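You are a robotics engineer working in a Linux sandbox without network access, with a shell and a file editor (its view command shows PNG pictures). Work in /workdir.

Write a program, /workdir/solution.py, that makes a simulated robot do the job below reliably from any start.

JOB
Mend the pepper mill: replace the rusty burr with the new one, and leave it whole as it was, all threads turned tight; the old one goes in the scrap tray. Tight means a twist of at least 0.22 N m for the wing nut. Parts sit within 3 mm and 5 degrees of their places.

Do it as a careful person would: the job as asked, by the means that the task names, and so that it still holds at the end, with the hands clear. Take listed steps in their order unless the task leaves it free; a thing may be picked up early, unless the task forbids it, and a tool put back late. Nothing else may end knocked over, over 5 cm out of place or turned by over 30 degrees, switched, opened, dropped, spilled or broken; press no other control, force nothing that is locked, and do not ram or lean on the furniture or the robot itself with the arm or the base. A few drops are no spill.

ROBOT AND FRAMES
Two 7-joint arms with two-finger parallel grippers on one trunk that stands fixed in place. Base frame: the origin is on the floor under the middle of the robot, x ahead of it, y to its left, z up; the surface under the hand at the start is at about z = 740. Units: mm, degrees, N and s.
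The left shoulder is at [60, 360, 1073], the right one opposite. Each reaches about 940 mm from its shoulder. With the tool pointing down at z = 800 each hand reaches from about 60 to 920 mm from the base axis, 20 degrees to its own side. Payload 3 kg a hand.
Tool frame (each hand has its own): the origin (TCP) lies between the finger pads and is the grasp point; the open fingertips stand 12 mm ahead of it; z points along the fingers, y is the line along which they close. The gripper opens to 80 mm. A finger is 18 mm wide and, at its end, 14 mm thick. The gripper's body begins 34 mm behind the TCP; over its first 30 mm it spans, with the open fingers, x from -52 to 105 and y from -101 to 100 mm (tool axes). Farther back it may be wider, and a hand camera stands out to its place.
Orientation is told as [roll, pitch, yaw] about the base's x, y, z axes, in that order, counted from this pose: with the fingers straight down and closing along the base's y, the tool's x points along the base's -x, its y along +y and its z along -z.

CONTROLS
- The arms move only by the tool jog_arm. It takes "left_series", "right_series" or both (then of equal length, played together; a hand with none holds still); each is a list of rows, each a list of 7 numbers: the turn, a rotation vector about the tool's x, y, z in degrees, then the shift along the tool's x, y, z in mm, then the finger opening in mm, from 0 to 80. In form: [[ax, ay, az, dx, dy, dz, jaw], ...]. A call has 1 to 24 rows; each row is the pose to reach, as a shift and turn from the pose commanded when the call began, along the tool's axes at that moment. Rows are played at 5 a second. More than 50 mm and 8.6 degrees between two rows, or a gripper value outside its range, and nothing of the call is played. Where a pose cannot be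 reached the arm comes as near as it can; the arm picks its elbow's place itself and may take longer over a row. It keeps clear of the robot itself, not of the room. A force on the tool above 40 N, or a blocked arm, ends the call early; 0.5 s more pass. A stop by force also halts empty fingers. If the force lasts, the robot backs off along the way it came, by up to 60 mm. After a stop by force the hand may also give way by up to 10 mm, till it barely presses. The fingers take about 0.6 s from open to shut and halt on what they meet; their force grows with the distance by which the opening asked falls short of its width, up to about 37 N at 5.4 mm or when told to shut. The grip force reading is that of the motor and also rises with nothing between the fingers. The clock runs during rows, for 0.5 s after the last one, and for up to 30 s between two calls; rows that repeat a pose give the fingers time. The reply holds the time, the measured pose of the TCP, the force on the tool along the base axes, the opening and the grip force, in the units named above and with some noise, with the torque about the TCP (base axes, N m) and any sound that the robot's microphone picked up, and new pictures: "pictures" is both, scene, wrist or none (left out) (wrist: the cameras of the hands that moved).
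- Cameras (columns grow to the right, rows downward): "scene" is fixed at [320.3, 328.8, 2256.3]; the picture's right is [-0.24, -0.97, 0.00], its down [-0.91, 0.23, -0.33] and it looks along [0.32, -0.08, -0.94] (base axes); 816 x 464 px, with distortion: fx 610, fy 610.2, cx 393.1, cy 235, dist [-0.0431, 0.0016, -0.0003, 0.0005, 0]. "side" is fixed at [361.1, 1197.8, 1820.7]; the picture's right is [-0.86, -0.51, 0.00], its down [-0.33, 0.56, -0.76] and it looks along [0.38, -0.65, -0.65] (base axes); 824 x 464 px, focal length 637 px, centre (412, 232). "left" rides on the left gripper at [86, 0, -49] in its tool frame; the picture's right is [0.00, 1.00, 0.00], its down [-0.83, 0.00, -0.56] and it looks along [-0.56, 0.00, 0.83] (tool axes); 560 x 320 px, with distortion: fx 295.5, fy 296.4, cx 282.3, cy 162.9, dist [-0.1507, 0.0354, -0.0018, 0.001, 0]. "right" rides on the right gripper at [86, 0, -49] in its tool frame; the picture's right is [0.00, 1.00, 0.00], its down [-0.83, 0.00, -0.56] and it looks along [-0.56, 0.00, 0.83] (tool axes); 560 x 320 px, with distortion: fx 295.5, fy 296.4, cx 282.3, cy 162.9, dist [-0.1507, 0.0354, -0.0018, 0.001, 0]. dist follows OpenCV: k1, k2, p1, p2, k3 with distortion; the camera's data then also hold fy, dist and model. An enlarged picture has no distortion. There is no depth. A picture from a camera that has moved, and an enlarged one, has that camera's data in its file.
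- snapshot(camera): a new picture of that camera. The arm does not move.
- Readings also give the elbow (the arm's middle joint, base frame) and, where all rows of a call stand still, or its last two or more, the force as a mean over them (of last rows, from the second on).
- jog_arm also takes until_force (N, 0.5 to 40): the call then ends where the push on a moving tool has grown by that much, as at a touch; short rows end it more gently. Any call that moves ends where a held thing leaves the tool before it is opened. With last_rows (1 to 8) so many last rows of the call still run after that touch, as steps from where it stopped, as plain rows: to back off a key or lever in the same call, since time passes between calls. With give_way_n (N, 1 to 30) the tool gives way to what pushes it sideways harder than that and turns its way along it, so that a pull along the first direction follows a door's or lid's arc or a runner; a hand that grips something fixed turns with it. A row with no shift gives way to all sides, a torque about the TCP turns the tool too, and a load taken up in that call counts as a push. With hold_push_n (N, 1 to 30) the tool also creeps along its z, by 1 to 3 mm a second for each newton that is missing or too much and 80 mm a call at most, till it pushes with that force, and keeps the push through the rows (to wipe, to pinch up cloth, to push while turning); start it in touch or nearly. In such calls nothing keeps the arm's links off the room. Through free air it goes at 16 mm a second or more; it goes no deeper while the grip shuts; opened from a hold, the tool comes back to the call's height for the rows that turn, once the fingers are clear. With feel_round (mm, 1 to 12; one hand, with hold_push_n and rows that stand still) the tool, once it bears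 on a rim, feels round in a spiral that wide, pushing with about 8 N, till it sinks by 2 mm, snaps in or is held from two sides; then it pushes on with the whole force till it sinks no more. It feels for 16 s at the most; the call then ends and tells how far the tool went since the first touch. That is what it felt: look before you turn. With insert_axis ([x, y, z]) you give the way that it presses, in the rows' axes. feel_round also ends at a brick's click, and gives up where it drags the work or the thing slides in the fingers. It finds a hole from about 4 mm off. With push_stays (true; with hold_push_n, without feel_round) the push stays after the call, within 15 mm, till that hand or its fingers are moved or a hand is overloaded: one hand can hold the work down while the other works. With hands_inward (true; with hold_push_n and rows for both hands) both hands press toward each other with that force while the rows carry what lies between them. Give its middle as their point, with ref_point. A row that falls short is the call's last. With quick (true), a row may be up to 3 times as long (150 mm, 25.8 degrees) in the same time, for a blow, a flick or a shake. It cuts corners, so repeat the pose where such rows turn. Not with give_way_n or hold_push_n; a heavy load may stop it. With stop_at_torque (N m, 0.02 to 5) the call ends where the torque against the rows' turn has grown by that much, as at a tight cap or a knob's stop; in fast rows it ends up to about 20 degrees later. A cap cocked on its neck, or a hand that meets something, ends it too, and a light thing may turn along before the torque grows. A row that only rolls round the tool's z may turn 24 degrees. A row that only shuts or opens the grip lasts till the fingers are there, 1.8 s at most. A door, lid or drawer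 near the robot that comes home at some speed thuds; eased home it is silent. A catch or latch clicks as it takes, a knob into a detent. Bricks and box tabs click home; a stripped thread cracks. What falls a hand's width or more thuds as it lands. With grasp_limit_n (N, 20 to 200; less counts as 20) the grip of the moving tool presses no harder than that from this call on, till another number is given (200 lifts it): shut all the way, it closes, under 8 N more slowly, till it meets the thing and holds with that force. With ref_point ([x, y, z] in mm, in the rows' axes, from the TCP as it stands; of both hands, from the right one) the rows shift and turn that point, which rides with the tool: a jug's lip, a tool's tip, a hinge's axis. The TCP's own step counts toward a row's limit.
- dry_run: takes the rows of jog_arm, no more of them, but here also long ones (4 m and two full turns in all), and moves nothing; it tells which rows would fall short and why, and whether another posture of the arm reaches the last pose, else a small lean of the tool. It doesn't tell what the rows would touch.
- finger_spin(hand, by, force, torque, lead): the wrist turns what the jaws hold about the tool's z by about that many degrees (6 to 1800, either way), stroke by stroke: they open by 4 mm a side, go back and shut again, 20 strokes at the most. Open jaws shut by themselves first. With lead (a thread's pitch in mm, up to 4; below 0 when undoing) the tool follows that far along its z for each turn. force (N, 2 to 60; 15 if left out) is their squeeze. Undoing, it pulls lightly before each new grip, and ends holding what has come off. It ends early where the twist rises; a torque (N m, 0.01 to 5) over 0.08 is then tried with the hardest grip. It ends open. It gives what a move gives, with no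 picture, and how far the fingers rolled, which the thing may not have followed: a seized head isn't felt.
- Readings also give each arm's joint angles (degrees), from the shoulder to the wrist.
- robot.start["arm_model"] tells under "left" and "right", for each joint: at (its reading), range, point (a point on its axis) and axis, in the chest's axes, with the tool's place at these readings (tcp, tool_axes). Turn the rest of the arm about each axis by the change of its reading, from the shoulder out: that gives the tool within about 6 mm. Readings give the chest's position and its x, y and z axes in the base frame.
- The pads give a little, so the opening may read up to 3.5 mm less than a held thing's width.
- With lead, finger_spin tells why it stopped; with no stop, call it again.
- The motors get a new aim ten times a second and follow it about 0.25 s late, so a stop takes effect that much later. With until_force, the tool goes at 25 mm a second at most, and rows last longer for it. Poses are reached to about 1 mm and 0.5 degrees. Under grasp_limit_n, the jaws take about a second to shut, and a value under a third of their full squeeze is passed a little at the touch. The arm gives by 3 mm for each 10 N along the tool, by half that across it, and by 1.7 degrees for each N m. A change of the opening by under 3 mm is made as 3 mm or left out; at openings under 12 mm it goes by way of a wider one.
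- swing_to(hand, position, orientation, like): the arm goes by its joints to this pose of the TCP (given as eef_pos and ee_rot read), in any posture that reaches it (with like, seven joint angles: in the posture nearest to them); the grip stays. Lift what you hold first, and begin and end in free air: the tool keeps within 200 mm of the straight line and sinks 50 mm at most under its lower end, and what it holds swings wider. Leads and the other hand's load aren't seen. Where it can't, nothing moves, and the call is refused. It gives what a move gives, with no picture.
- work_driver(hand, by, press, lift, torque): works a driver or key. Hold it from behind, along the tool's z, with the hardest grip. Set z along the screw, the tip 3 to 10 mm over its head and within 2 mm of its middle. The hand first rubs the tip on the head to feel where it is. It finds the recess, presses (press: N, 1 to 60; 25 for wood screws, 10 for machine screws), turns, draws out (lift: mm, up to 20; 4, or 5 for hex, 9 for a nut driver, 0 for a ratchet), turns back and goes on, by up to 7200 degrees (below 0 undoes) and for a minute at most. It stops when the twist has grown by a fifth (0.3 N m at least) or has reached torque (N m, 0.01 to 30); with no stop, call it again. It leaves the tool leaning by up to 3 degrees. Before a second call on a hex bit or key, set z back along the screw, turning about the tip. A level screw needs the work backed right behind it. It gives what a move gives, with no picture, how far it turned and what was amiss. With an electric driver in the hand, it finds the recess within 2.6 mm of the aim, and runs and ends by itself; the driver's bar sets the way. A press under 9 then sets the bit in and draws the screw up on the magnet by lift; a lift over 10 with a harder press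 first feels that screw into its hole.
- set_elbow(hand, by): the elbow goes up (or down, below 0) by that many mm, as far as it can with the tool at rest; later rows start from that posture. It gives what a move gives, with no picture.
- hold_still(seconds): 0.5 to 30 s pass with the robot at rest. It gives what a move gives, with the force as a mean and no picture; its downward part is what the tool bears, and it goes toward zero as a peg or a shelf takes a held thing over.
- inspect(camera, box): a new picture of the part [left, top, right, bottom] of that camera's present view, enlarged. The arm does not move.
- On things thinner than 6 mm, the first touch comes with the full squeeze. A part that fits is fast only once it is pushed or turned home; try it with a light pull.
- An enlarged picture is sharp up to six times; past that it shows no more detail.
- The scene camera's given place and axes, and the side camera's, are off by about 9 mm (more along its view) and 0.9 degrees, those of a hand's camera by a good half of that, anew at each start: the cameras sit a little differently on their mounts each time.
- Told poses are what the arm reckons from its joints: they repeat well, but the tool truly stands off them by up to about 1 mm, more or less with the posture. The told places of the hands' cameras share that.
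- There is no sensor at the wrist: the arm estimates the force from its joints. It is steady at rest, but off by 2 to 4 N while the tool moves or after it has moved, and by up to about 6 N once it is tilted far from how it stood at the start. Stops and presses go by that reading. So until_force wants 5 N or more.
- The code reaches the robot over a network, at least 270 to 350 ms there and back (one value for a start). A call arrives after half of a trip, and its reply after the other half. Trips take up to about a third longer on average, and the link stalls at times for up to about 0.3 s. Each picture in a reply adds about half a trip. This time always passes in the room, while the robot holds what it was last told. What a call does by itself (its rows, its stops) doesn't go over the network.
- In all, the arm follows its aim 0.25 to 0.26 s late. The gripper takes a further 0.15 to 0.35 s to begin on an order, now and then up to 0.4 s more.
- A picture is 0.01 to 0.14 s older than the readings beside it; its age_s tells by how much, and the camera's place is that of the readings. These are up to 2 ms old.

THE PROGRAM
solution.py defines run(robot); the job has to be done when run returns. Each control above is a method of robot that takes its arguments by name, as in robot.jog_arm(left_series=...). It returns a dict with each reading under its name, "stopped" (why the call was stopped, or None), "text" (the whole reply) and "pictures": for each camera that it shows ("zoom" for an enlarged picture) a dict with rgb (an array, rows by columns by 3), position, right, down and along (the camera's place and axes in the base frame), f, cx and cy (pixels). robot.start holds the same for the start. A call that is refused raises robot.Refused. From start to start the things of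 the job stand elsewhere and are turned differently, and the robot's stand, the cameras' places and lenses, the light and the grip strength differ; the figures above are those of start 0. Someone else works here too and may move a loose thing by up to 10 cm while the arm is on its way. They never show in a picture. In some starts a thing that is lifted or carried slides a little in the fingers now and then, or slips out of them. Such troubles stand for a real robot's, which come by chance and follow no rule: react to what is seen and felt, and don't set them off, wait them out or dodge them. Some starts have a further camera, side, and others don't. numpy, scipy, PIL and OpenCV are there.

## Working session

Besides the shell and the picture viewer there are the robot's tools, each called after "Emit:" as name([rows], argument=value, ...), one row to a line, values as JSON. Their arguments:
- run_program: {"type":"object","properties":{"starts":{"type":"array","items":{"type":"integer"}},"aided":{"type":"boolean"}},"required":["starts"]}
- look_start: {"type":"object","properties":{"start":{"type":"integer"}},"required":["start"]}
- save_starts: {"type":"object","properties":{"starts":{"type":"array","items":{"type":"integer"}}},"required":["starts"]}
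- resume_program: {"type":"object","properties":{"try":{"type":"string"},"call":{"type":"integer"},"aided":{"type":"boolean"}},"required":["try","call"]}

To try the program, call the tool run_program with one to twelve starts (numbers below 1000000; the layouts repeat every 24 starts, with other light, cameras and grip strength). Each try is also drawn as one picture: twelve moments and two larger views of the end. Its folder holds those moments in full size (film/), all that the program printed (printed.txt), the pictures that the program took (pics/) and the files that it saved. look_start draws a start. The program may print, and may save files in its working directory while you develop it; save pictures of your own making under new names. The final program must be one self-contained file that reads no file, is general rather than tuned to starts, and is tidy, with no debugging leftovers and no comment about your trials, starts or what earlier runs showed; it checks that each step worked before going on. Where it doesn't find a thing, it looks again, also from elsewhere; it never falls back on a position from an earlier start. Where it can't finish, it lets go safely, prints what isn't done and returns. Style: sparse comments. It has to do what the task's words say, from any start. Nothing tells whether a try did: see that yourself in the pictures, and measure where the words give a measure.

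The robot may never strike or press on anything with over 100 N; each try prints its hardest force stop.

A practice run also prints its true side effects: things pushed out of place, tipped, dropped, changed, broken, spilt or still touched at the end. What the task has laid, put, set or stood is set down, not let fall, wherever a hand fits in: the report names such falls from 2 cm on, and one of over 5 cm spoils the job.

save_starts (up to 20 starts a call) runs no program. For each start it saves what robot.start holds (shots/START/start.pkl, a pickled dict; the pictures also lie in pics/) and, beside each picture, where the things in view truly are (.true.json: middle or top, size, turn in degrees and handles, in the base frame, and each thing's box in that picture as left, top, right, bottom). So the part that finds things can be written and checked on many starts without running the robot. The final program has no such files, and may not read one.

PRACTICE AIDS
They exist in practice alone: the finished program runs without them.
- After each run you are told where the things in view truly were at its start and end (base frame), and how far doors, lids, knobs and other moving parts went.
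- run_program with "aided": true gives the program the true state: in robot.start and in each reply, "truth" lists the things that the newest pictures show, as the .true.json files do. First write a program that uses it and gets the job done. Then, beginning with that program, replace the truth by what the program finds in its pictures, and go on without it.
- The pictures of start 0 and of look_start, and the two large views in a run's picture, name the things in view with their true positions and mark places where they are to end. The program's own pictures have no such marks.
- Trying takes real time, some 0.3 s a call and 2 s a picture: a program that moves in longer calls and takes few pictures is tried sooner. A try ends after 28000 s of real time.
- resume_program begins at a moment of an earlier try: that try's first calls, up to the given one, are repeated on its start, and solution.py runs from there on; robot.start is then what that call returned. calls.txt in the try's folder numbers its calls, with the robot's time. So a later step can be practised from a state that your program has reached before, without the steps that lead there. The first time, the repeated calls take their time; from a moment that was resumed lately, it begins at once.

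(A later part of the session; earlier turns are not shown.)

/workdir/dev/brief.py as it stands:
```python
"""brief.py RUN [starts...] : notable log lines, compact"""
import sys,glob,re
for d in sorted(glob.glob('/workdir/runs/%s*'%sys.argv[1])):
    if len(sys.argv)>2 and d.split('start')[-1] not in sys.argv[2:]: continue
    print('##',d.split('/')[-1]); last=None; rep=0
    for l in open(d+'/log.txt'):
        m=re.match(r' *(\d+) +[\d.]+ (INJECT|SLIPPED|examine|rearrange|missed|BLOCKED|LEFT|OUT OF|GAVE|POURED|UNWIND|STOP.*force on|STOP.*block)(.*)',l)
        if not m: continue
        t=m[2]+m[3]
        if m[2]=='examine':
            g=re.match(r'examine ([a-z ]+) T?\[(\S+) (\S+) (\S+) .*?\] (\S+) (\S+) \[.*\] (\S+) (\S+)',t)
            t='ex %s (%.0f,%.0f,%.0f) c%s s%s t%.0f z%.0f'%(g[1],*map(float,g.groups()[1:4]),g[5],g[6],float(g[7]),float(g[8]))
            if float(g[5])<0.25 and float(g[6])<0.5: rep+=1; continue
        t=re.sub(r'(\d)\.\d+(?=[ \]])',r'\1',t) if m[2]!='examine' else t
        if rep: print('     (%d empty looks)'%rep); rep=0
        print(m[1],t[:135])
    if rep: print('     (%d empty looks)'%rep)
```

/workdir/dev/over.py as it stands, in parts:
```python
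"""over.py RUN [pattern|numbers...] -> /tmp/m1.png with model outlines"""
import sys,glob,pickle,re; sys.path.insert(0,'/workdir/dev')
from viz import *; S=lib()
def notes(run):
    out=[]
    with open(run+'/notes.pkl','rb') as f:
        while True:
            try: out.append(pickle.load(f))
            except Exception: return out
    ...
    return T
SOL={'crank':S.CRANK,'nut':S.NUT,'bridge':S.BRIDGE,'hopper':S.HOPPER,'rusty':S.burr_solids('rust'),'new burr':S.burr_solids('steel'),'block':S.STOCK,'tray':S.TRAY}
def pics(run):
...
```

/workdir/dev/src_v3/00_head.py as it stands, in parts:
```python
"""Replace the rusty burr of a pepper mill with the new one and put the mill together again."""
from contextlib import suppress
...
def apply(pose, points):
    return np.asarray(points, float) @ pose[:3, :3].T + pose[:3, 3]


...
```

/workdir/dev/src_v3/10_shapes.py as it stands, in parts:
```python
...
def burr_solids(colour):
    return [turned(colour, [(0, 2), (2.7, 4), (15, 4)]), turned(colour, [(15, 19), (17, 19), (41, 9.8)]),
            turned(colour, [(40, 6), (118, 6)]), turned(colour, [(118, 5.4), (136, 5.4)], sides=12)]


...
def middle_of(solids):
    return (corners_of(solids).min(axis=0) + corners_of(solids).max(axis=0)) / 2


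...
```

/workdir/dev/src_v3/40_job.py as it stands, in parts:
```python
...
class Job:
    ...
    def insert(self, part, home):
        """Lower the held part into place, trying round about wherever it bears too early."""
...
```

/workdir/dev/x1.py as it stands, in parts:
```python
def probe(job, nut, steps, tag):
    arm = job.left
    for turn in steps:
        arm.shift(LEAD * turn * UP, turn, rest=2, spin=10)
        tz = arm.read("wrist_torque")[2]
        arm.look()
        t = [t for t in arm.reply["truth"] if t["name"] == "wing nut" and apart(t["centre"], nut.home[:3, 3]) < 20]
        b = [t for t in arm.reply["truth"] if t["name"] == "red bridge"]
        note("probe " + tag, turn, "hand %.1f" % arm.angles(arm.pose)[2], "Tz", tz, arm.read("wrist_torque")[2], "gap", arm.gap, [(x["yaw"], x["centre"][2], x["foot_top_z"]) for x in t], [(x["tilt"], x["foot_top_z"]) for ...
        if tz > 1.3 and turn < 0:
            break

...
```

```bash
cd /workdir && for s in 10 4 0; do echo "## $s"; awk '/=====.*trials/{p=1} p' runs/038_start$s/log.txt | grep -E "TRIAL|T full|T shaken|truth green|SLIP|missed|STOP" | sed 's/      truth green hopper/   tr/' | cut -c1-110; done; python dev/brief.py 038 10
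```

```text
## 10
 181  468.4    tr (780.0, 385.0, 772.0) -70.00 0 (740.0, 804.0)
 187  478.1 TRIAL 20 20 gap 9.10 7.00 force 28.8 21.56
 189  480.8    tr (778.0, 386.0, 795.0) -66.00 2 (761.0, 829.0)
 189  480.8 T full 7.00 29.2
 191  484.4 T shaken None 7.00 29.1
 194  490.2 T shaken 28 7.00 29.5
 197  496.7    tr (777.0, 385.0, 793.0) -67.00 4 (756.0, 830.0)
 197  496.7 T shaken 20 7.40 18.9
 205  510.8    tr (780.0, 386.0, 772.0) -67.00 0 (740.0, 804.0)
 211  520.5 TRIAL 12 15.50 gap 7.44 5.90 force 29.0 30.00
 213  524.0    tr (780.0, 383.0, 796.0) -69.00 1 (763.0, 829.0)
 213  524.0 T full 5.90 29.2
 214  526.4 STOP stopped in row 7 (left hand): the held thing left the tool; the commanded pose is now the mea
 215  528.0 SLIPPED hopper 
 218  535.8    tr (732.0, 331.0, 777.0) -62.00 70 (705.0, 848.0)
## 4
 175  453.4    tr (780.0, 305.0, 772.0) -77.00 0 (740.0, 804.0)
 181  463.2 TRIAL 20 20 gap 9.10 7.00 force 30.0 9.82
 183  466.1    tr (778.0, 307.0, 795.0) -73.00 2 (761.0, 829.0)
 183  466.1 T full 7.00 29.6
 185  470.1    tr (778.0, 306.0, 796.0) -73.00 2 (762.0, 830.0)
 185  470.1 T shaken None 7.00 30.0
 188  476.7 T shaken 28 7.00 29.3
 191  482.2    tr (777.0, 306.0, 793.0) -73.00 4 (756.0, 830.0)
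 191  482.2 T shaken 20 7.80 20.0
 199  496.4    tr (779.0, 306.0, 772.0) -74.00 0 (740.0, 804.0)
 205  506.6 TRIAL 12 15.50 gap 7.44 6.10 force 30.4 15.11
 207  509.3    tr (779.0, 304.0, 797.0) -76.00 0 (764.0, 829.0)
 207  509.3 T full 6.10 30.2
 209  513.0 T shaken None 6.10 30.7
 212  518.5    tr (780.0, 304.0, 796.0) -76.00 0 (764.0, 829.0)
 212  518.5 T shaken 28 6.10 30.0
 215  524.1    tr (776.0, 301.0, 790.0) -75.00 9 (749.0, 832.0)
 215  524.1 T shaken 20 7.50 19.1
 223  537.5    tr (781.0, 304.0, 772.0) -76.00 0 (740.0, 804.0)
 226  543.5 TRIAL 16 17.50 gap 8.29 6.70 force 29.8 14.69
 228  546.2    tr (780.0, 303.0, 796.0) -77.00 0 (764.0, 829.0)
 228  546.2 T full 6.70 30.1
 230  549.9    tr (781.0, 302.0, 796.0) -77.00 1 (763.0, 828.0)
 230  549.9 T shaken None 6.70 30.4
 233  555.5    tr (780.0, 303.0, 796.0) -77.00 1 (763.0, 829.0)
 233  555.5 T shaken 28 6.70 30.1
 236  561.0    tr (779.0, 299.0, 791.0) -77.00 8 (751.0, 832.0)
 236  561.0 T shaken 20 7.80 18.7
 244  574.8    tr (782.0, 301.0, 772.0) -76.00 0 (740.0, 804.0)
 252  587.4 TRIAL 8 14 gap 6.55 6.10 force 30.0 30.00
 254  590.1    tr (782.0, 301.0, 797.0) -77.00 0 (764.0, 829.0)
 254  590.1 T full 6.10 29.9
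 256  593.9    tr (782.0, 300.0, 797.0) -77.00 0 (764.0, 829.0)
 256  593.9 T shaken None 6.10 30.3
 259  599.5    tr (782.0, 301.0, 797.0) -77.00 0 (765.0, 829.0)
 259  599.5 T shaken 28 6.10 29.9
 262  605.2    tr (781.0, 301.0, 795.0) -77.00 2 (761.0, 829.0)
 262  605.2 T shaken 20 6.70 20.2
 270  619.6    tr (782.0, 301.0, 772.0) -77.00 0 (740.0, 804.0)
 273  625.8 TRIAL 0 11.40 gap 4.10 4.60 force 30.1 30.00
 275  628.4    tr (782.0, 300.0, 797.0) -78.00 0 (765.0, 829.0)
 275  628.4 T full 4.60 29.5
 277  632.1    tr (782.0, 300.0, 796.0) -78.00 0 (764.0, 829.0)
 277  632.1 T shaken None 4.90 30.5
 280  637.7 T shaken 28 4.60 29.9
 283  644.2    tr (772.0, 294.0, 779.0) -84.00 18 (732.0, 825.0)
 283  644.2 T shaken 20 4.10 16.7
 292  658.6    tr (783.0, 295.0, 772.0) -87.00 0 (740.0, 804.0)
 297  667.3 TRIAL 0 9.40 gap 4.10 2.60 force 29.9 30.00
 299  670.0    tr (781.0, 293.0, 794.0) -88.00 3 (759.0, 828.0)
 299  670.0 T full 2.60 29.7
 301  673.7    tr (781.0, 294.0, 792.0) -88.00 4 (757.0, 828.0)
 301  673.7 T shaken None 2.90 29.5
 304  679.2    tr (781.0, 294.0, 793.0) -87.00 4 (758.0, 828.0)
 304  679.2 T shaken 28 2.90 29.7
 306  682.3 STOP stopped in row 2 (left hand): the held thing left the tool; the commanded pose is now the mea
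 307  684.1 SLIPPED hopper 
 310  691.4    tr (755.0, 287.0, 772.0) -87.00 0 (740.0, 804.0)
## 0
 180  462.9    tr (780.0, 305.0, 772.0) -79.00 0 (740.0, 804.0)
 186  473.0 TRIAL 20 20 gap 9.10 7.40 force 37.1 9.46
 188  475.7    tr (780.0, 303.0, 797.0) -81.00 0 (765.0, 830.0)
 188  475.7 T full 7.40 37.1
 190  479.5    tr (780.0, 303.0, 797.0) -81.00 1 (764.0, 830.0)
 190  479.5 T shaken None 7.40 36.8
 193  485.0    tr (780.0, 303.0, 797.0) -81.00 1 (764.0, 829.0)
 193  485.0 T shaken 28 7.40 36.6
 196  490.6    tr (780.0, 302.0, 795.0) -82.00 1 (763.0, 828.0)
 196  490.6 T shaken 20 7.80 20.4
 204  504.6    tr (781.0, 304.0, 772.0) -82.00 0 (740.0, 804.0)
 210  514.5 TRIAL 12 15.50 gap 7.44 6.30 force 36.7 15.09
 212  517.3    tr (783.0, 301.0, 799.0) -85.00 3 (764.0, 833.0)
 212  517.3 T full 6.30 36.8
 214  521.0 T shaken None 6.30 36.8
 217  526.5    tr (783.0, 301.0, 798.0) -85.00 3 (764.0, 833.0)
 217  526.5 T shaken 28 6.30 36.7
 220  532.0    tr (782.0, 301.0, 797.0) -85.00 1 (763.0, 830.0)
 220  532.0 T shaken 20 6.70 21.3
 228  545.6    tr (784.0, 302.0, 772.0) -85.00 0 (740.0, 804.0)
 236  559.3 TRIAL 16 17.50 gap 8.29 7.00 force 37.4 19.03
 237  560.9 SLIPPED hopper 
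 240  569.4    tr (814.0, 306.0, 772.0) -90.00 0 (740.0, 804.0)
 254  600.7 TRIAL 8 14 gap 6.55 5.20 force 37.0 30.00
 256  603.4    tr (816.0, 303.0, 798.0) -94.00 1 (765.0, 831.0)
 256  603.4 T full 5.20 36.9
 258  607.1    tr (816.0, 303.0, 797.0) -94.00 1 (764.0, 831.0)
 258  607.1 T shaken None 5.20 37.3
 261  612.6    tr (816.0, 304.0, 797.0) -94.00 1 (764.0, 830.0)
 261  612.6 T shaken 28 5.20 37.3
 263  615.9 STOP stopped in row 3 (left hand): the held thing left the tool; the commanded pose is now the mea
 264  617.5 SLIPPED hopper 
 267  625.0    tr (824.0, 302.0, 772.0) -94.00 0 (740.0, 804.0)
 281  656.3 TRIAL 0 11.40 gap 4.10 4.40 force 36.7 30.00
 283  659.0    tr (825.0, 299.0, 797.0) -98.00 0 (764.0, 829.0)
 283  659.0 T full 4.40 36.9
 285  662.6    tr (825.0, 299.0, 796.0) -98.00 0 (764.0, 829.0)
 285  662.6 T shaken None 4.40 37.1
 288  668.1    tr (825.0, 299.0, 797.0) -98.00 0 (764.0, 829.0)
 288  668.1 T shaken 28 4.40 37.3
 291  674.2    tr (819.0, 296.0, 786.0) -99.00 13 (741.0, 831.0)
 291  674.2 T shaken 20 6.30 19.6
 299  687.6    tr (826.0, 299.0, 772.0) -99.00 0 (740.0, 804.0)
 305  697.7 TRIAL 0 9.40 gap 4.10 4.10 force 37.1 30.00
 307  700.4    tr (827.0, 296.0, 796.0) -102.00 0 (764.0, 829.0)
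 307  700.4 T full 4.10 36.9
 309  704.0    tr (824.0, 295.0, 793.0) -103.00 5 (756.0, 830.0)
 309  704.0 T shaken None 4.40 37.1
 312  709.6    tr (825.0, 295.0, 793.0) -103.00 5 (756.0, 830.0)
 312  709.6 T shaken 28 4.40 37.0
 314  713.5 STOP stopped in row 6 (left hand): the held thing left the tool; the commanded pose is now the mea
 315  715.1 SLIPPED hopper 
 318  722.5    tr (785.0, 278.0, 772.0) -106.00 0 (740.0, 804.0)
## 038_start10
88 SLIPPED wing nut [726 311 944 | -0 0 56]
97 ex wing nut (748,279,740) c0.76 s0.94 t1 z740
215 SLIPPED hopper 
224 ex hopper (754,352,766) c0.93 s0.98 t70 z739
```

```bash
cd /workdir && awk '$1>=229 && $1<=240' runs/038_start0/trace.txt | cut -c1-230; awk '$1>=229 && $1<=247' runs/038_start0/log.txt | cut -c1-200; echo; awk '$1>=206 && $1<=216' runs/038_start10/trace.txt | cut -c1-230
```

```text
229 546.9 jog_arm l [727.3, 299.4, 848.7] [22.3, -43.2, -77.3] F[-1.7, 0.3, -1.4] T[-0.05, -0.6, 0.06] gap 24.1  J[-59, 69, 58, 113, -63, 6, -41]
230 548.0 jog_arm l [727.3, 299.5, 848.6] [22.3, -43.1, -77.3] F[-1.6, 0.2, -1.4] T[-0.08, -0.6, 0.07] gap 24.1  J[-59, 69, 58, 113, -63, 6, -41]
231 550.0 jog_arm l [745.4, 282.1, 824.7] [22.1, -42.5, -77.2] F[-1.7, -0.9, -1.3] T[0.09, -0.51, 0.18] gap 24.1  J[-53, 71, 55, 107, -63, 5, -40]
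232 553.9 jog_arm l [746.0, 279.1, 799.7] [21.8, -42.9, -77.0] F[-0.9, 1.3, -0.1] T[0.04, -0.56, 0.08] gap 24.1  J[-52, 74, 53, 105, -63, 4, -41]
233 555.1 jog_arm l [745.2, 281.6, 799.8] [22.7, -42.7, -77.6] F[-0.8, 0.1, -2.1] T[0.01, -0.58, 0.02] gap 24.1  J[-52, 73, 52, 105, -64, 3, -41]
234 556.4 jog_arm l [745.0, 280.8, 799.7] [21.7, -42.9, -76.9] F[-1.0, 0.1, -1.0] T[0.15, -0.43, 0.09] gap 24.1  J[-52, 74, 53, 106, -63, 4, -41]
235 557.6 jog_arm l [745.9, 280.5, 799.8] [21.7, -42.9, -77.0] F[-1.6, -0.1, -1.1] T[0.13, -0.49, 0.2] gap 24.1  J[-52, 74, 53, 105, -63, 4, -41]
236 559.3 jog_arm l [745.9, 281.0, 799.8] [21.7, -43.0, -76.8] F[0.2, 1.0, -1.7] T[0.13, -0.46, 0.13] gap 7.0  J[-52, 74, 53, 105, -63, 4, -41]
237 560.9 jog_arm l [745.2, 279.9, 823.1] [21.1, -43.0, -76.5] F[0.2, 0.4, -8.4] T[-0.12, -0.19, -0.07] gap 3.3  J[-54, 73, 56, 107, -64, 7, -40]
238 563.0 jog_arm l [745.6, 280.4, 823.5] [21.4, -42.9, -76.7] F[-0.3, 0.3, -1.4] T[0.01, -0.48, -0.12] gap 24.4  J[-54, 73, 56, 107, -64, 6, -40]
239 568.3 jog_arm l [712.4, 305.4, 1078.8] [-0.1, 14.5, -5.2] F[0.2, -0.9, -1.1] T[0.13, 0.2, 0.04] gap 24.4  J[-31, 42, 55, 72, -29, 97, 16]
240 569.4 jog_arm l [712.5, 305.6, 1079.1] [0.0, 14.4, -5.2] F[0.3, -0.6, -1.2] T[0.09, 0.18, -0.01] gap 24.4  J[-31, 42, 55, 72, -30, 97, 16]
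 230  548.0 sighted hopper [785.6 301.2 740.4 | 0.0 0.0 -61.8] 0.76 [785.6 301.3 740.4 | 0.0 0.0 -61.8]
 236  559.3 clasp hopper 7.00 T[745.9 281.0 799.8 | 21.7 -43.0 -76.8] T[745.5 280.8 799.8 | 22.1 -42.8 -77.2]
 236  559.3 TRIAL 16 17.50 gap 8.29 7.00 force 37.4 19.03
 237  560.9 SLIPPED hopper 
 240  569.4       truth green hopper (814.0, 306.0, 772.0) -90.00 0 (740.0, 804.0)
 246  582.8 examine hopper [813.9 305.2 740.8 | -0.1 -0.2 -123.5] 0.89 1.00 [836.9 303.8 752.4] 0.19 740.73

206 512.2 jog_arm l [743.0, 359.2, 825.6] [16.6, -44.1, -66.2] F[0.3, 1.6, -1.5] T[0.02, 0.07, -0.01] gap 24.2  J[-62, 72, 57, 109, -58, 8, -43]
207 515.2 jog_arm l [742.8, 359.5, 802.4] [16.2, -43.7, -65.4] F[0.7, 1.3, -2.2] T[-0.07, 0.05, 0.01] gap 24.2  J[-60, 73, 54, 108, -58, 6, -42]
208 516.5 jog_arm l [742.8, 359.6, 800.9] [17.2, -43.8, -66.6] F[0.7, 1.3, -2.2] T[-0.16, -0.03, 0.04] gap 24.2  J[-60, 73, 54, 107, -58, 6, -43]
209 517.7 jog_arm l [742.6, 360.1, 801.4] [17.1, -43.8, -66.5] F[0.6, 1.4, -3.2] T[-0.14, -0.11, -0.11] gap 24.2  J[-60, 73, 54, 108, -58, 6, -43]
210 518.9 jog_arm l [742.7, 360.1, 801.6] [16.2, -43.6, -65.9] F[1.0, 1.1, -3.1] T[-0.22, -0.03, 0.02] gap 24.2  J[-60, 74, 54, 107, -58, 7, -44]
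211 520.5 jog_arm l [742.7, 360.5, 802.0] [16.2, -43.6, -65.3] F[1.0, 2.6, -2.4] T[-0.08, -0.12, 0.03] gap 5.9  J[-60, 73, 54, 108, -58, 6, -42]
212 522.9 jog_arm l [743.3, 359.5, 827.1] [16.1, -43.9, -65.7] F[-0.4, 0.7, -10.1] T[-0.18, 0.09, -0.09] gap 5.9  J[-62, 71, 57, 109, -56, 8, -43]
213 524.0 jog_arm l [743.3, 359.5, 827.0] [16.1, -43.9, -65.8] F[-0.4, 0.8, -10.1] T[-0.18, 0.06, -0.07] gap 5.9  J[-62, 71, 57, 109, -56, 8, -43]
214 526.4 jog_arm l [743.1, 358.9, 835.8] [16.5, -43.9, -65.9] F[0.7, 3.1, -1.4] T[-0.16, -0.05, 0.04] gap 0.0 stopped in row 7 (left hand): the held thing left the tool; the commanded pose is now the measured one J[-62, 70, 57, 1
215 528.0 hold_still l [743.3, 359.0, 835.4] [16.4, -43.8, -65.7] F[1.2, 3.5, -1.7] T[-0.15, -0.01, -0.15] gap 0.0  J[-62, 70, 57, 110, -57, 8, -42]
216 529.6 jog_arm l [743.3, 359.0, 835.4] [16.4, -43.8, -65.7] F[1.2, 3.4, -1.7] T[-0.16, -0.02, -0.16] gap 24.2  J[-62, 70, 57, 110, -57, 8, -42]
```

```bash
cd /workdir
cat > dev/exstat.py <<'EOF'
import glob,sys,pickle,numpy as np,collections
sys.path.insert(0,'/workdir/dev')
from over import *
names={'crank':'crank','wing nut':'wing nut','bridge':'red bridge','hopper':'green hopper','rusty burr':'rusty burr','new burr':'burr'}
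sol={'crank':S.CRANK,'wing nut':S.NUT,'bridge':S.BRIDGE,'hopper':S.HOPPER,'rusty burr':S.burr_solids('rust'),'new burr':S.burr_solids('steel')}
D=collections.defaultdict(list)
for d in sorted(glob.glob('/workdir/runs/0[3-9][0-9]*')):
    if len(sys.argv)>1 and d.split('/')[-1]<sys.argv[1]: continue
    try: N=notes(d)
    except Exception: continue
    T=collections.defaultdict(list)
    for n,t,v in N:
        if 'truth' in t: T[v[0]].append(np.array(v[1],float))
        if t.startswith('examine ') and len(v)>=3:
            k=t[8:]; mid=S.apply(v[0],S.middle_of(sol[k])); L=T[names[k]][-(3 if k=='wing nut' else 1):]
            e=min([np.linalg.norm(mid-x) for x in L] or [999])
            D[k].append((e<12,round(float(v[1]),2),round(float(v[2]),2),d.split('/')[-1][1:].replace('_start','/'),n,mid.round().astype(int).tolist(),round(e)))
for k,L in D.items():
    print('##',k,len(L))
    print(' true, weak:',[l[1:] for l in L if l[0] and (l[1]<0.5 or l[2]<0.45)])
    print(' false, strong:',[l[1:] for l in L if not l[0] and (l[1]>0.28 or l[2]>0.55)])
EOF
python dev/exstat.py
```

```text
## bridge 23
 true, weak: []
 false, strong: [(0.68, 0.56, '33/6', 384, [800, 120, 870], 13)]
## rusty burr 25
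 true, weak: []
 false, strong: []
## hopper 38
 true, weak: []
 false, strong: [(0.57, 0.16, '37/12', 291, [690, 78, 824], 50)]
## wing nut 79
 true, weak: [(0.14, 0.23, '33/6', 103, [806, 179, 884], 10), (0.27, 0.69, '33/7', 107, [800, 179, 900], 1), (0.51, 0.0, '35/5', 144, [783, 116, 848], 2), (0.69, 0.0, '37/0', 141, [787, 119, 845], 4), (0.31, 0.0, '37/0', 205, [768, 294, 770], 7), (0.47, 0.7, '37/10', 424, [845, 188, 821], 4), (0.47, 0.71, '37/10', 434, [845, 187, 821], 4), (0.48, 0.72, '37/10', 444, [845, 187, 819], 2)]
 false, strong: [(0.33, 0.0, '33/6', 111, [833, 120, 862], 75), (0.32, 0.0, '33/6', 271, [834, 119, 864], 74), (0.3, 0.0, '33/6', 279, [833, 115, 858], 73), (0.58, 0.0, '33/6', 302, [775, 96, 842], 66), (0.86, 0.0, '33/7', 157, [777, 124, 826], 89), (0.56, 0.0, '33/7', 202, [792, 100, 834], 71), (0.4, 0.0, '33/7', 312, [623, 231, 776], 88), (0.69, 0.0, '33/7', 761, [781, 98, 837], 70), (0.35, 0.92, '35/5', 151, [748, 116, 769], 86), (0.47, 0.74, '37/17', 198, [747, 120, 770], 99), (0.41, 0.74, '37/2', 305, [746, 118, 773], 96)]
## crank 31
 true, weak: [(0.38, 0.9, '37/17', 57, [1050, 279, 755], 3), (0.33, 0.86, '37/17', 273, [1050, 278, 754], 3), (0.33, 0.89, '37/17', 367, [1050, 278, 754], 3)]
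 false, strong: [(0.31, 0.09, '37/17', 65, [693, 52, 787], 427), (0.36, 0.04, '37/17', 291, [606, 862, 822], 737), (0.3, 0.0, '37/17', 301, [699, 40, 787], 428), (0.38, 0.06, '37/17', 343, [577, 940, 800], 815), (0.29, 0.0, '37/17', 375, [698, 38, 787], 430), (0.37, 0.04, '37/17', 393, [609, 861, 817], 734), (0.37, 0.08, '37/17', 439, [581, 910, 820], 790)]
## new burr 60
 true, weak: [(0.44, 0.62, '35/10', 309, [776, -93, 755], 2), (0.15, 0.7, '35/2', 234, [799, 119, 859], 2), (0.15, 0.73, '35/2', 242, [799, 119, 859], 3), (0.16, 0.72, '35/2', 248, [799, 119, 859], 2), (0.31, 0.3, '37/3', 220, [804, 121, 824], 1), (0.34, 0.33, '37/3', 228, [804, 121, 825], 1), (0.36, 0.38, '37/3', 304, [804, 121, 825], 2), (0.33, 0.37, '37/3', 310, [804, 121, 825], 2), (0.32, 0.29, '37/3', 349, [804, 121, 824], 1), (0.32, 0.36, '37/3', 357, [803, 121, 825], 1), (0.36, 0.38, '37/3', 428, [804, 121, 824], 1), (0.33, 0.3, '37/3', 434, [804, 121, 823], 2), (0.32, 0.29, '37/3', 493, [804, 121, 825], 1), (0.33, 0.31, '37/3', 501, [804, 121, 824], 1), (0.36, 0.44, '37/3', 577, [804, 121, 824], 1)]
 false, strong: []
```

```bash
cd /workdir && sed -i 's/(l\[1\]>0.28 or l\[2\]>0.55)/(l[2]>0.15 and l[1]+l[2]>0.35)/' dev/exstat.py && python dev/exstat.py | grep -v "true, weak" && python dev/over.py 037_start2 301 303 305 && cat dev/viz.py
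```

```text
## bridge 23
 false, strong: [(0.68, 0.56, '33/6', 384, [800, 120, 870], 13)]
## rusty burr 25
 false, strong: [(0.13, 0.3, '35/0', 204, [723, 133, 850], 125)]
## hopper 38
 false, strong: [(0.57, 0.16, '37/12', 291, [690, 78, 824], 50)]
## wing nut 79
 false, strong: [(0.2, 0.27, '33/6', 120, [966, -29, 755], 233), (0.25, 0.27, '33/6', 263, [957, -27, 750], 229), (0.21, 0.23, '33/7', 118, [964, -39, 744], 242), (0.18, 0.22, '33/7', 691, [898, 156, 754], 177), (0.21, 0.24, '33/7', 724, [966, -39, 747], 242), (0.35, 0.92, '35/5', 151, [748, 116, 769], 86), (0.47, 0.74, '37/17', 198, [747, 120, 770], 99), (0.41, 0.74, '37/2', 305, [746, 118, 773], 96)]
## crank 31
 false, strong: []
## new burr 60
 false, strong: [(0.16, 0.24, '35/10', 302, [758, 151, 836], 258), (0.21, 0.19, '35/2', 256, [836, 144, 858], 43), (0.11, 0.3, '35/2', 263, [725, 318, 793], 222), (0.16, 0.27, '35/2', 271, [821, 119, 862], 21), (0.07, 0.29, '37/3', 235, [801, 293, 771], 181), (0.18, 0.27, '37/3', 244, [734, 267, 821], 163), (0.11, 0.32, '37/3', 250, [1035, 287, 837], 286), (0.08, 0.44, '37/3', 266, [694, 566, 745], 466), (0.25, 0.27, '37/3', 275, [814, 149, 853], 43), (0.1, 0.29, '37/3', 327, [1054, 336, 853], 332), (0.07, 0.32, '37/3', 335, [792, 295, 784], 180), (0.08, 0.28, '37/3', 364, [804, 282, 786], 167), (0.11, 0.32, '37/3', 373, [1035, 286, 837], 286), (0.08, 0.35, '37/3', 389, [698, 577, 756], 474), (0.26, 0.24, '37/3', 398, [814, 147, 851], 40), (0.15, 0.31, '37/3', 405, [877, -169, 751], 307), (0.03, 0.36, '37/3', 413, [444, -427, 766], 657), (0.09, 0.31, '37/3', 459, [797, 295, 781], 180), (0.08, 0.39, '37/3', 539, [708, 573, 746], 469), (0.25, 0.24, '37/3', 548, [811, 132, 832], 17), (0.07, 0.35, '37/3', 554, [918, -29, 800], 190)]
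import json,numpy as np,cv2
from PIL import Image
def load(path):
    path=path.replace('.png','')
    d=json.load(open(path+'.json')); d['rgb']=np.array(Image.open(path+'.png').convert('RGB')); return d
def draw(S,view,items,k=2,others=()):
    im=cv2.resize(view.rgb.astype(np.uint8),None,fx=k,fy=k,interpolation=cv2.INTER_CUBIC)
    for solids,pose in items:
        pts,n,c=S.outline(view,solids,pose,others)
        if not len(pts): continue
        px=view.project(S.apply(pose,pts)); off,f=S.edges(view,px,n,c,3.0)
        for p,o,ff in zip(px,off,f):
            q=((p+0.5)*k-0.5)*16
            cv2.circle(im,(int(q[0]),int(q[1])),14,(0,255,255) if ff and abs(o)<1.5 else (255,0,255),-1,cv2.LINE_AA,4)
    return im
def sheet(ims,out,cols=2):
    h=max(i.shape[0] for i in ims); w=max(i.shape[1] for i in ims)
    W=np.zeros((h*((len(ims)+cols-1)//cols),w*cols,3),np.uint8)
    for j,i in enumerate(ims): W[(j//cols)*h:(j//cols)*h+i.shape[0],(j%cols)*w:(j%cols)*w+i.shape[1]]=i
    Image.fromarray(W).save(out)
def lib():
    import types,glob
    S=types.ModuleType('S')
    src=''.join(open(f).read() for f in sorted(glob.glob('/workdir/dev/src/*.py')))
    open('/tmp/S_all.py','w').write(src)
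    exec(compile(src,'/tmp/S_all.py','exec'),S.__dict__); return S
```

View /tmp/m1.png

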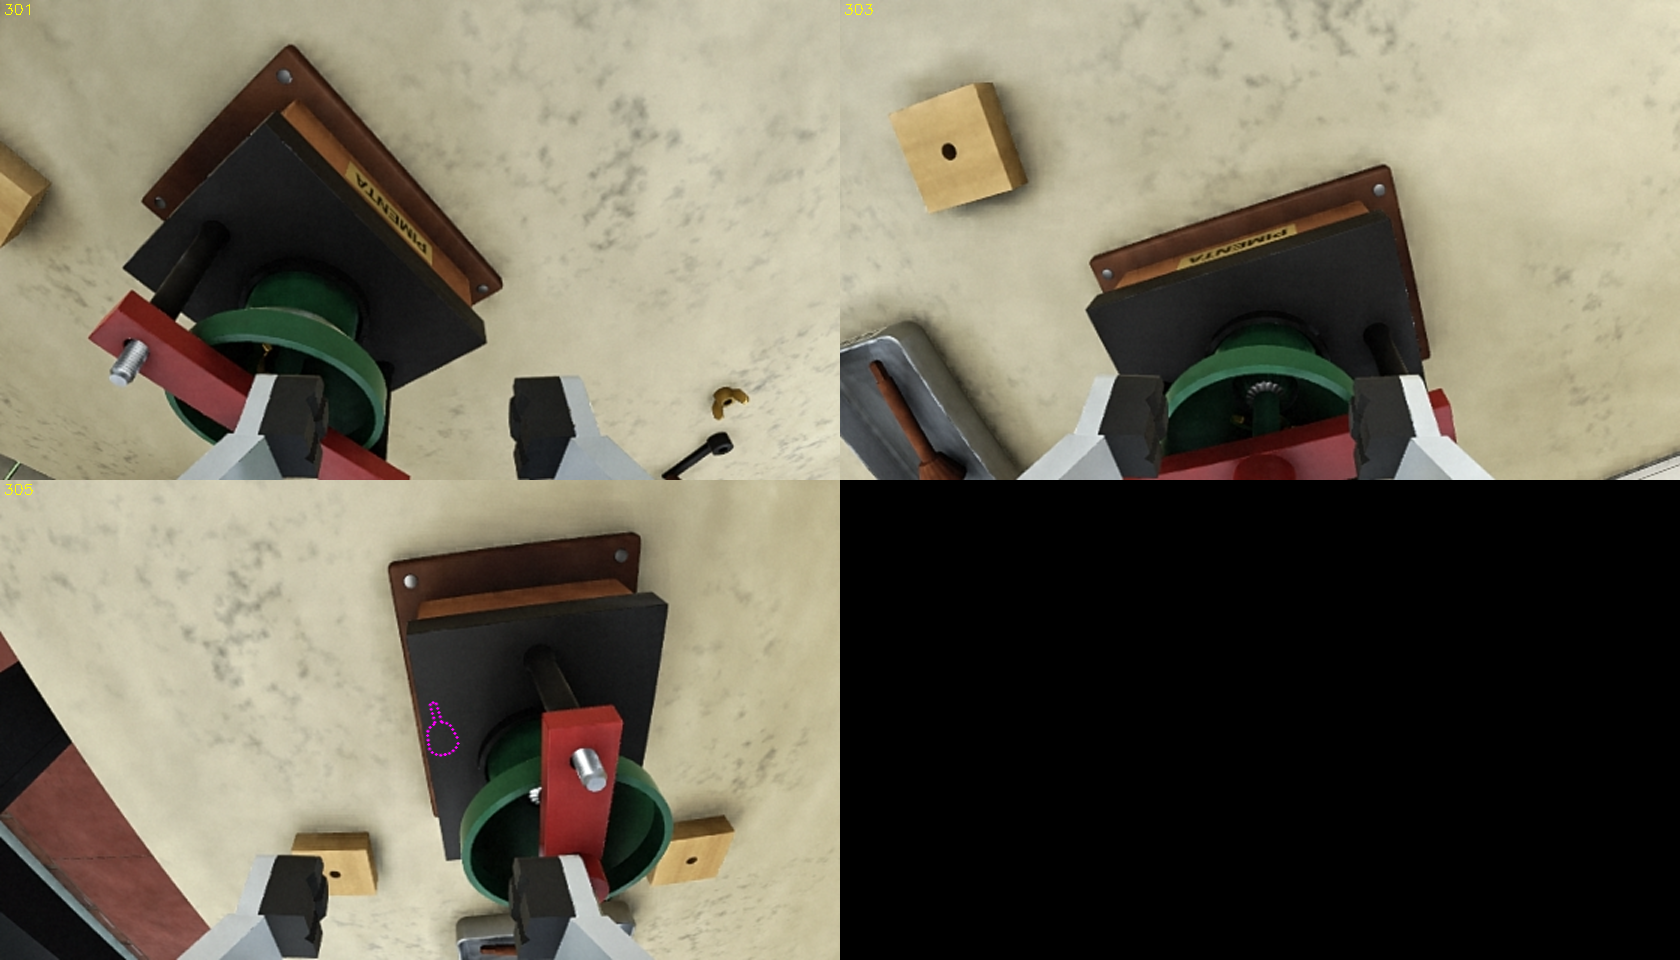

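```bash
cd /workdir && python dev/brief.py 037 17 | sed -n 1,60p | cut -c1-150; awk '$1>=283 && $1<=300' runs/037_start17/trace.txt | cut -c1-250
```

```text
## 037_start17
39 INJECT crank [800 139 945 | -0 -0 -29]
41 SLIPPED crank [800 139 945 | -0 -0 -29]
     (1 empty looks)
57 ex crank (1091,284,754) c0.38 s0.90 t86 z742
65 ex crank (712,51,824) c0.31 s0.09 t96 z740
     (3 empty looks)
108 LEFT FOR LATER crank 
187 INJECT wing nut [689 39 900 | 0 0 78]
189 SLIPPED wing nut [689 39 900 | 0 0 78]
198 ex wing nut (755,121,764) c0.47 s0.74 t52 z756
222 LEFT FOR LATER wing nut 
     (1 empty looks)
273 ex crank (1091,282,753) c0.33 s0.86 t87 z741
282 UNWIND T[621 756 1001 | -0 1 104] [-163  -69   92   84   70   90   36]
288 UNWIND T[622 754 1029 | -0 1 100] [-163  -66   92   83   67   91   34]
291 ex crank (604,899,841) c0.36 s0.04 t52 z777
301 ex crank (709,63,819) c0.30 s0.00 t82 z741
     (2 empty looks)
328 UNWIND T[614 755 1023 | 0 2 91] [-163  -69   89   83   70   95   24. ]
334 UNWIND T[614 755 1036 | -0 2 91] [-163  -64   92   83   65.    92   24]
340 UNWIND T[613 756 1044 | -0 2 89] [-164.   -67.    89   82   68   95   21]
343 ex crank (581,913,770) c0.38 s0.06 t109 z755
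     (1 empty looks)
367 ex crank (1091,283,753) c0.33 s0.89 t87 z741
375 ex crank (708,62,818) c0.29 s0.00 t79 z740
384 UNWIND T[623 755 1006 | 0 1 105] [-163  -72   88   83   73   94   37]
390 UNWIND T[625 752 1038 | -0 1 100] [-163  -68   88   81   70.    94   34]
393 ex crank (616,831,789) c0.37 s0.04 t20 z785
     (2 empty looks)
424 UNWIND T[616 753 1023 | 0 2 92] [-163  -66.    92   83   66   92   25. ]
430 UNWIND T[615 753 1037 | -0 2 91] [-163  -66   90   82   68   94   24]
436 UNWIND T[614 754 1044 | -0 2 88] [-163  -63   92   82   64   92   22]
439 ex crank (574,941,845) c0.37 s0.08 t64 z773
446 OUT OF REACH the crank is not to be found
446 GAVE UP Traceback (most recent call last):
283 764.0 jog_arm l [622.4, 755.7, 1011.6] [-0.3, 1.6, 103.8] F[-0.4, -0.6, 1.2] T[0.13, -0.12, -0.06] gap 18.2  J[-164, -68, 92, 84, 70, 92, 37]
284 765.1 jog_arm l [623.1, 755.1, 1019.9] [-0.2, 1.6, 103.8] F[-0.3, 0.0, 0.6] T[0.12, -0.07, -0.02] gap 18.2  J[-164, -67, 92, 83, 68, 92, 37]
285 766.1 jog_arm l [623.3, 755.1, 1020.0] [-0.2, 1.6, 103.8] F[-0.3, 0.1, 0.5] T[0.1, -0.08, -0.01] gap 18.2  J[-164, -67, 92, 83, 68, 92, 37]
286 767.4 jog_arm l [622.4, 755.8, 1020.0] [-0.2, 1.6, 102.4] F[0.6, 0.6, 0.5] T[0.0, -0.03, -0.1] gap 18.2  J[-164, -67, 93, 83, 68, 92, 36]
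287 768.6 jog_arm l [621.5, 756.4, 1019.9] [-0.2, 1.6, 100.6] F[0.5, -0.5, 0.4] T[0.16, -0.04, -0.1] gap 18.2  J[-164, -67, 93, 83, 68, 91, 34]
288 769.7 jog_arm l [622.4, 754.4, 1029.1] [-0.6, 1.2, 100.6] F[-1.3, -0.5, 0.2] T[-0.02, -0.13, -0.1] gap 18.2  J[-163, -66, 92, 83, 67, 92, 34]
289 770.8 jog_arm l [621.3, 755.3, 1029.1] [-0.6, 1.3, 98.7] F[-0.7, -1.1, 0.9] T[0.17, -0.04, -0.01] gap 18.2  J[-164, -66, 92, 83, 67, 91, 32]
290 771.9 jog_arm l [620.7, 755.9, 1029.4] [-0.6, 1.3, 97.2] F[-0.6, -0.3, 1.0] T[0.09, -0.08, 0.0] gap 18.2  J[-164, -66, 92, 83, 67, 91, 31]
291 773.0 jog_arm l [620.8, 755.9, 1029.4] [-0.6, 1.3, 97.2] F[-0.6, -0.3, 0.9] T[0.09, -0.09, 0.0] gap 18.2  J[-164, -66, 92, 83, 67, 91, 31]
292 782.0 jog_arm l [745.1, 435.5, 1056.2] [-0.2, 10.7, -45.3] F[-1.4, -0.6, 0.9] T[-0.01, -0.17, 0.0] gap 18.2  J[-140, -57, 104, 72, 44, 92, -73]
293 786.9 jog_arm l [869.6, 115.6, 1083.5] [0.0, 20.1, 173.1] F[0.3, -0.8, 1.9] T[0.07, 0.05, -0.09] gap 18.2  J[-145, -62, 131, 37, 42, 72, -180]
294 787.9 jog_arm l [870.1, 116.6, 1082.8] [-0.1, 20.1, 173.1] F[0.6, 0.0, 0.8] T[-0.03, 0.09, -0.13] gap 18.2  J[-145, -62, 131, 37, 42, 72, -180]
295 792.4 jog_arm l [742.2, 41.6, 1042.3] [-0.1, 10.2, -71.8] F[-1.8, 0.5, 0.9] T[0.03, -0.24, -0.09] gap 18.2  J[-134, -65, 118, 36, 45, 101, -58]
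296 796.5 jog_arm l [626.6, -41.2, 999.4] [0.0, 0.4, 42.8] F[-1.5, -0.2, 1.0] T[0.09, -0.17, -0.07] gap 18.2  J[-96, -56, 106, 84, 55, 80, 51]
297 797.6 jog_arm l [626.6, -41.4, 999.5] [0.0, 0.4, 42.6] F[-1.8, 0.1, 1.0] T[0.04, -0.21, -0.11] gap 18.2  J[-96, -56, 106, 84, 55, 80, 51]
298 800.8 jog_arm l [668.7, 48.4, 1018.8] [0.1, 14.9, -27.3] F[-3.3, -3.1, 0.2] T[0.23, -0.4, -0.07] gap 18.2  J[-118, -54, 118, 66, 41, 98, -20]
299 802.0 jog_arm l [668.5, 48.0, 1019.0] [0.1, 14.8, -27.2] F[-3.0, -2.9, -0.1] T[0.21, -0.35, -0.08] gap 18.2  J[-118, -54, 118, 66, 41, 98, -19]
300 805.4 jog_arm l [734.6, 130.0, 999.1] [-0.2, 0.1, -107.4] F[-0.4, -1.8, 1.2] T[0.17, -0.01, -0.03] gap 18.2  J[-125, -45, 128, 80, 36, 72, -107]
```

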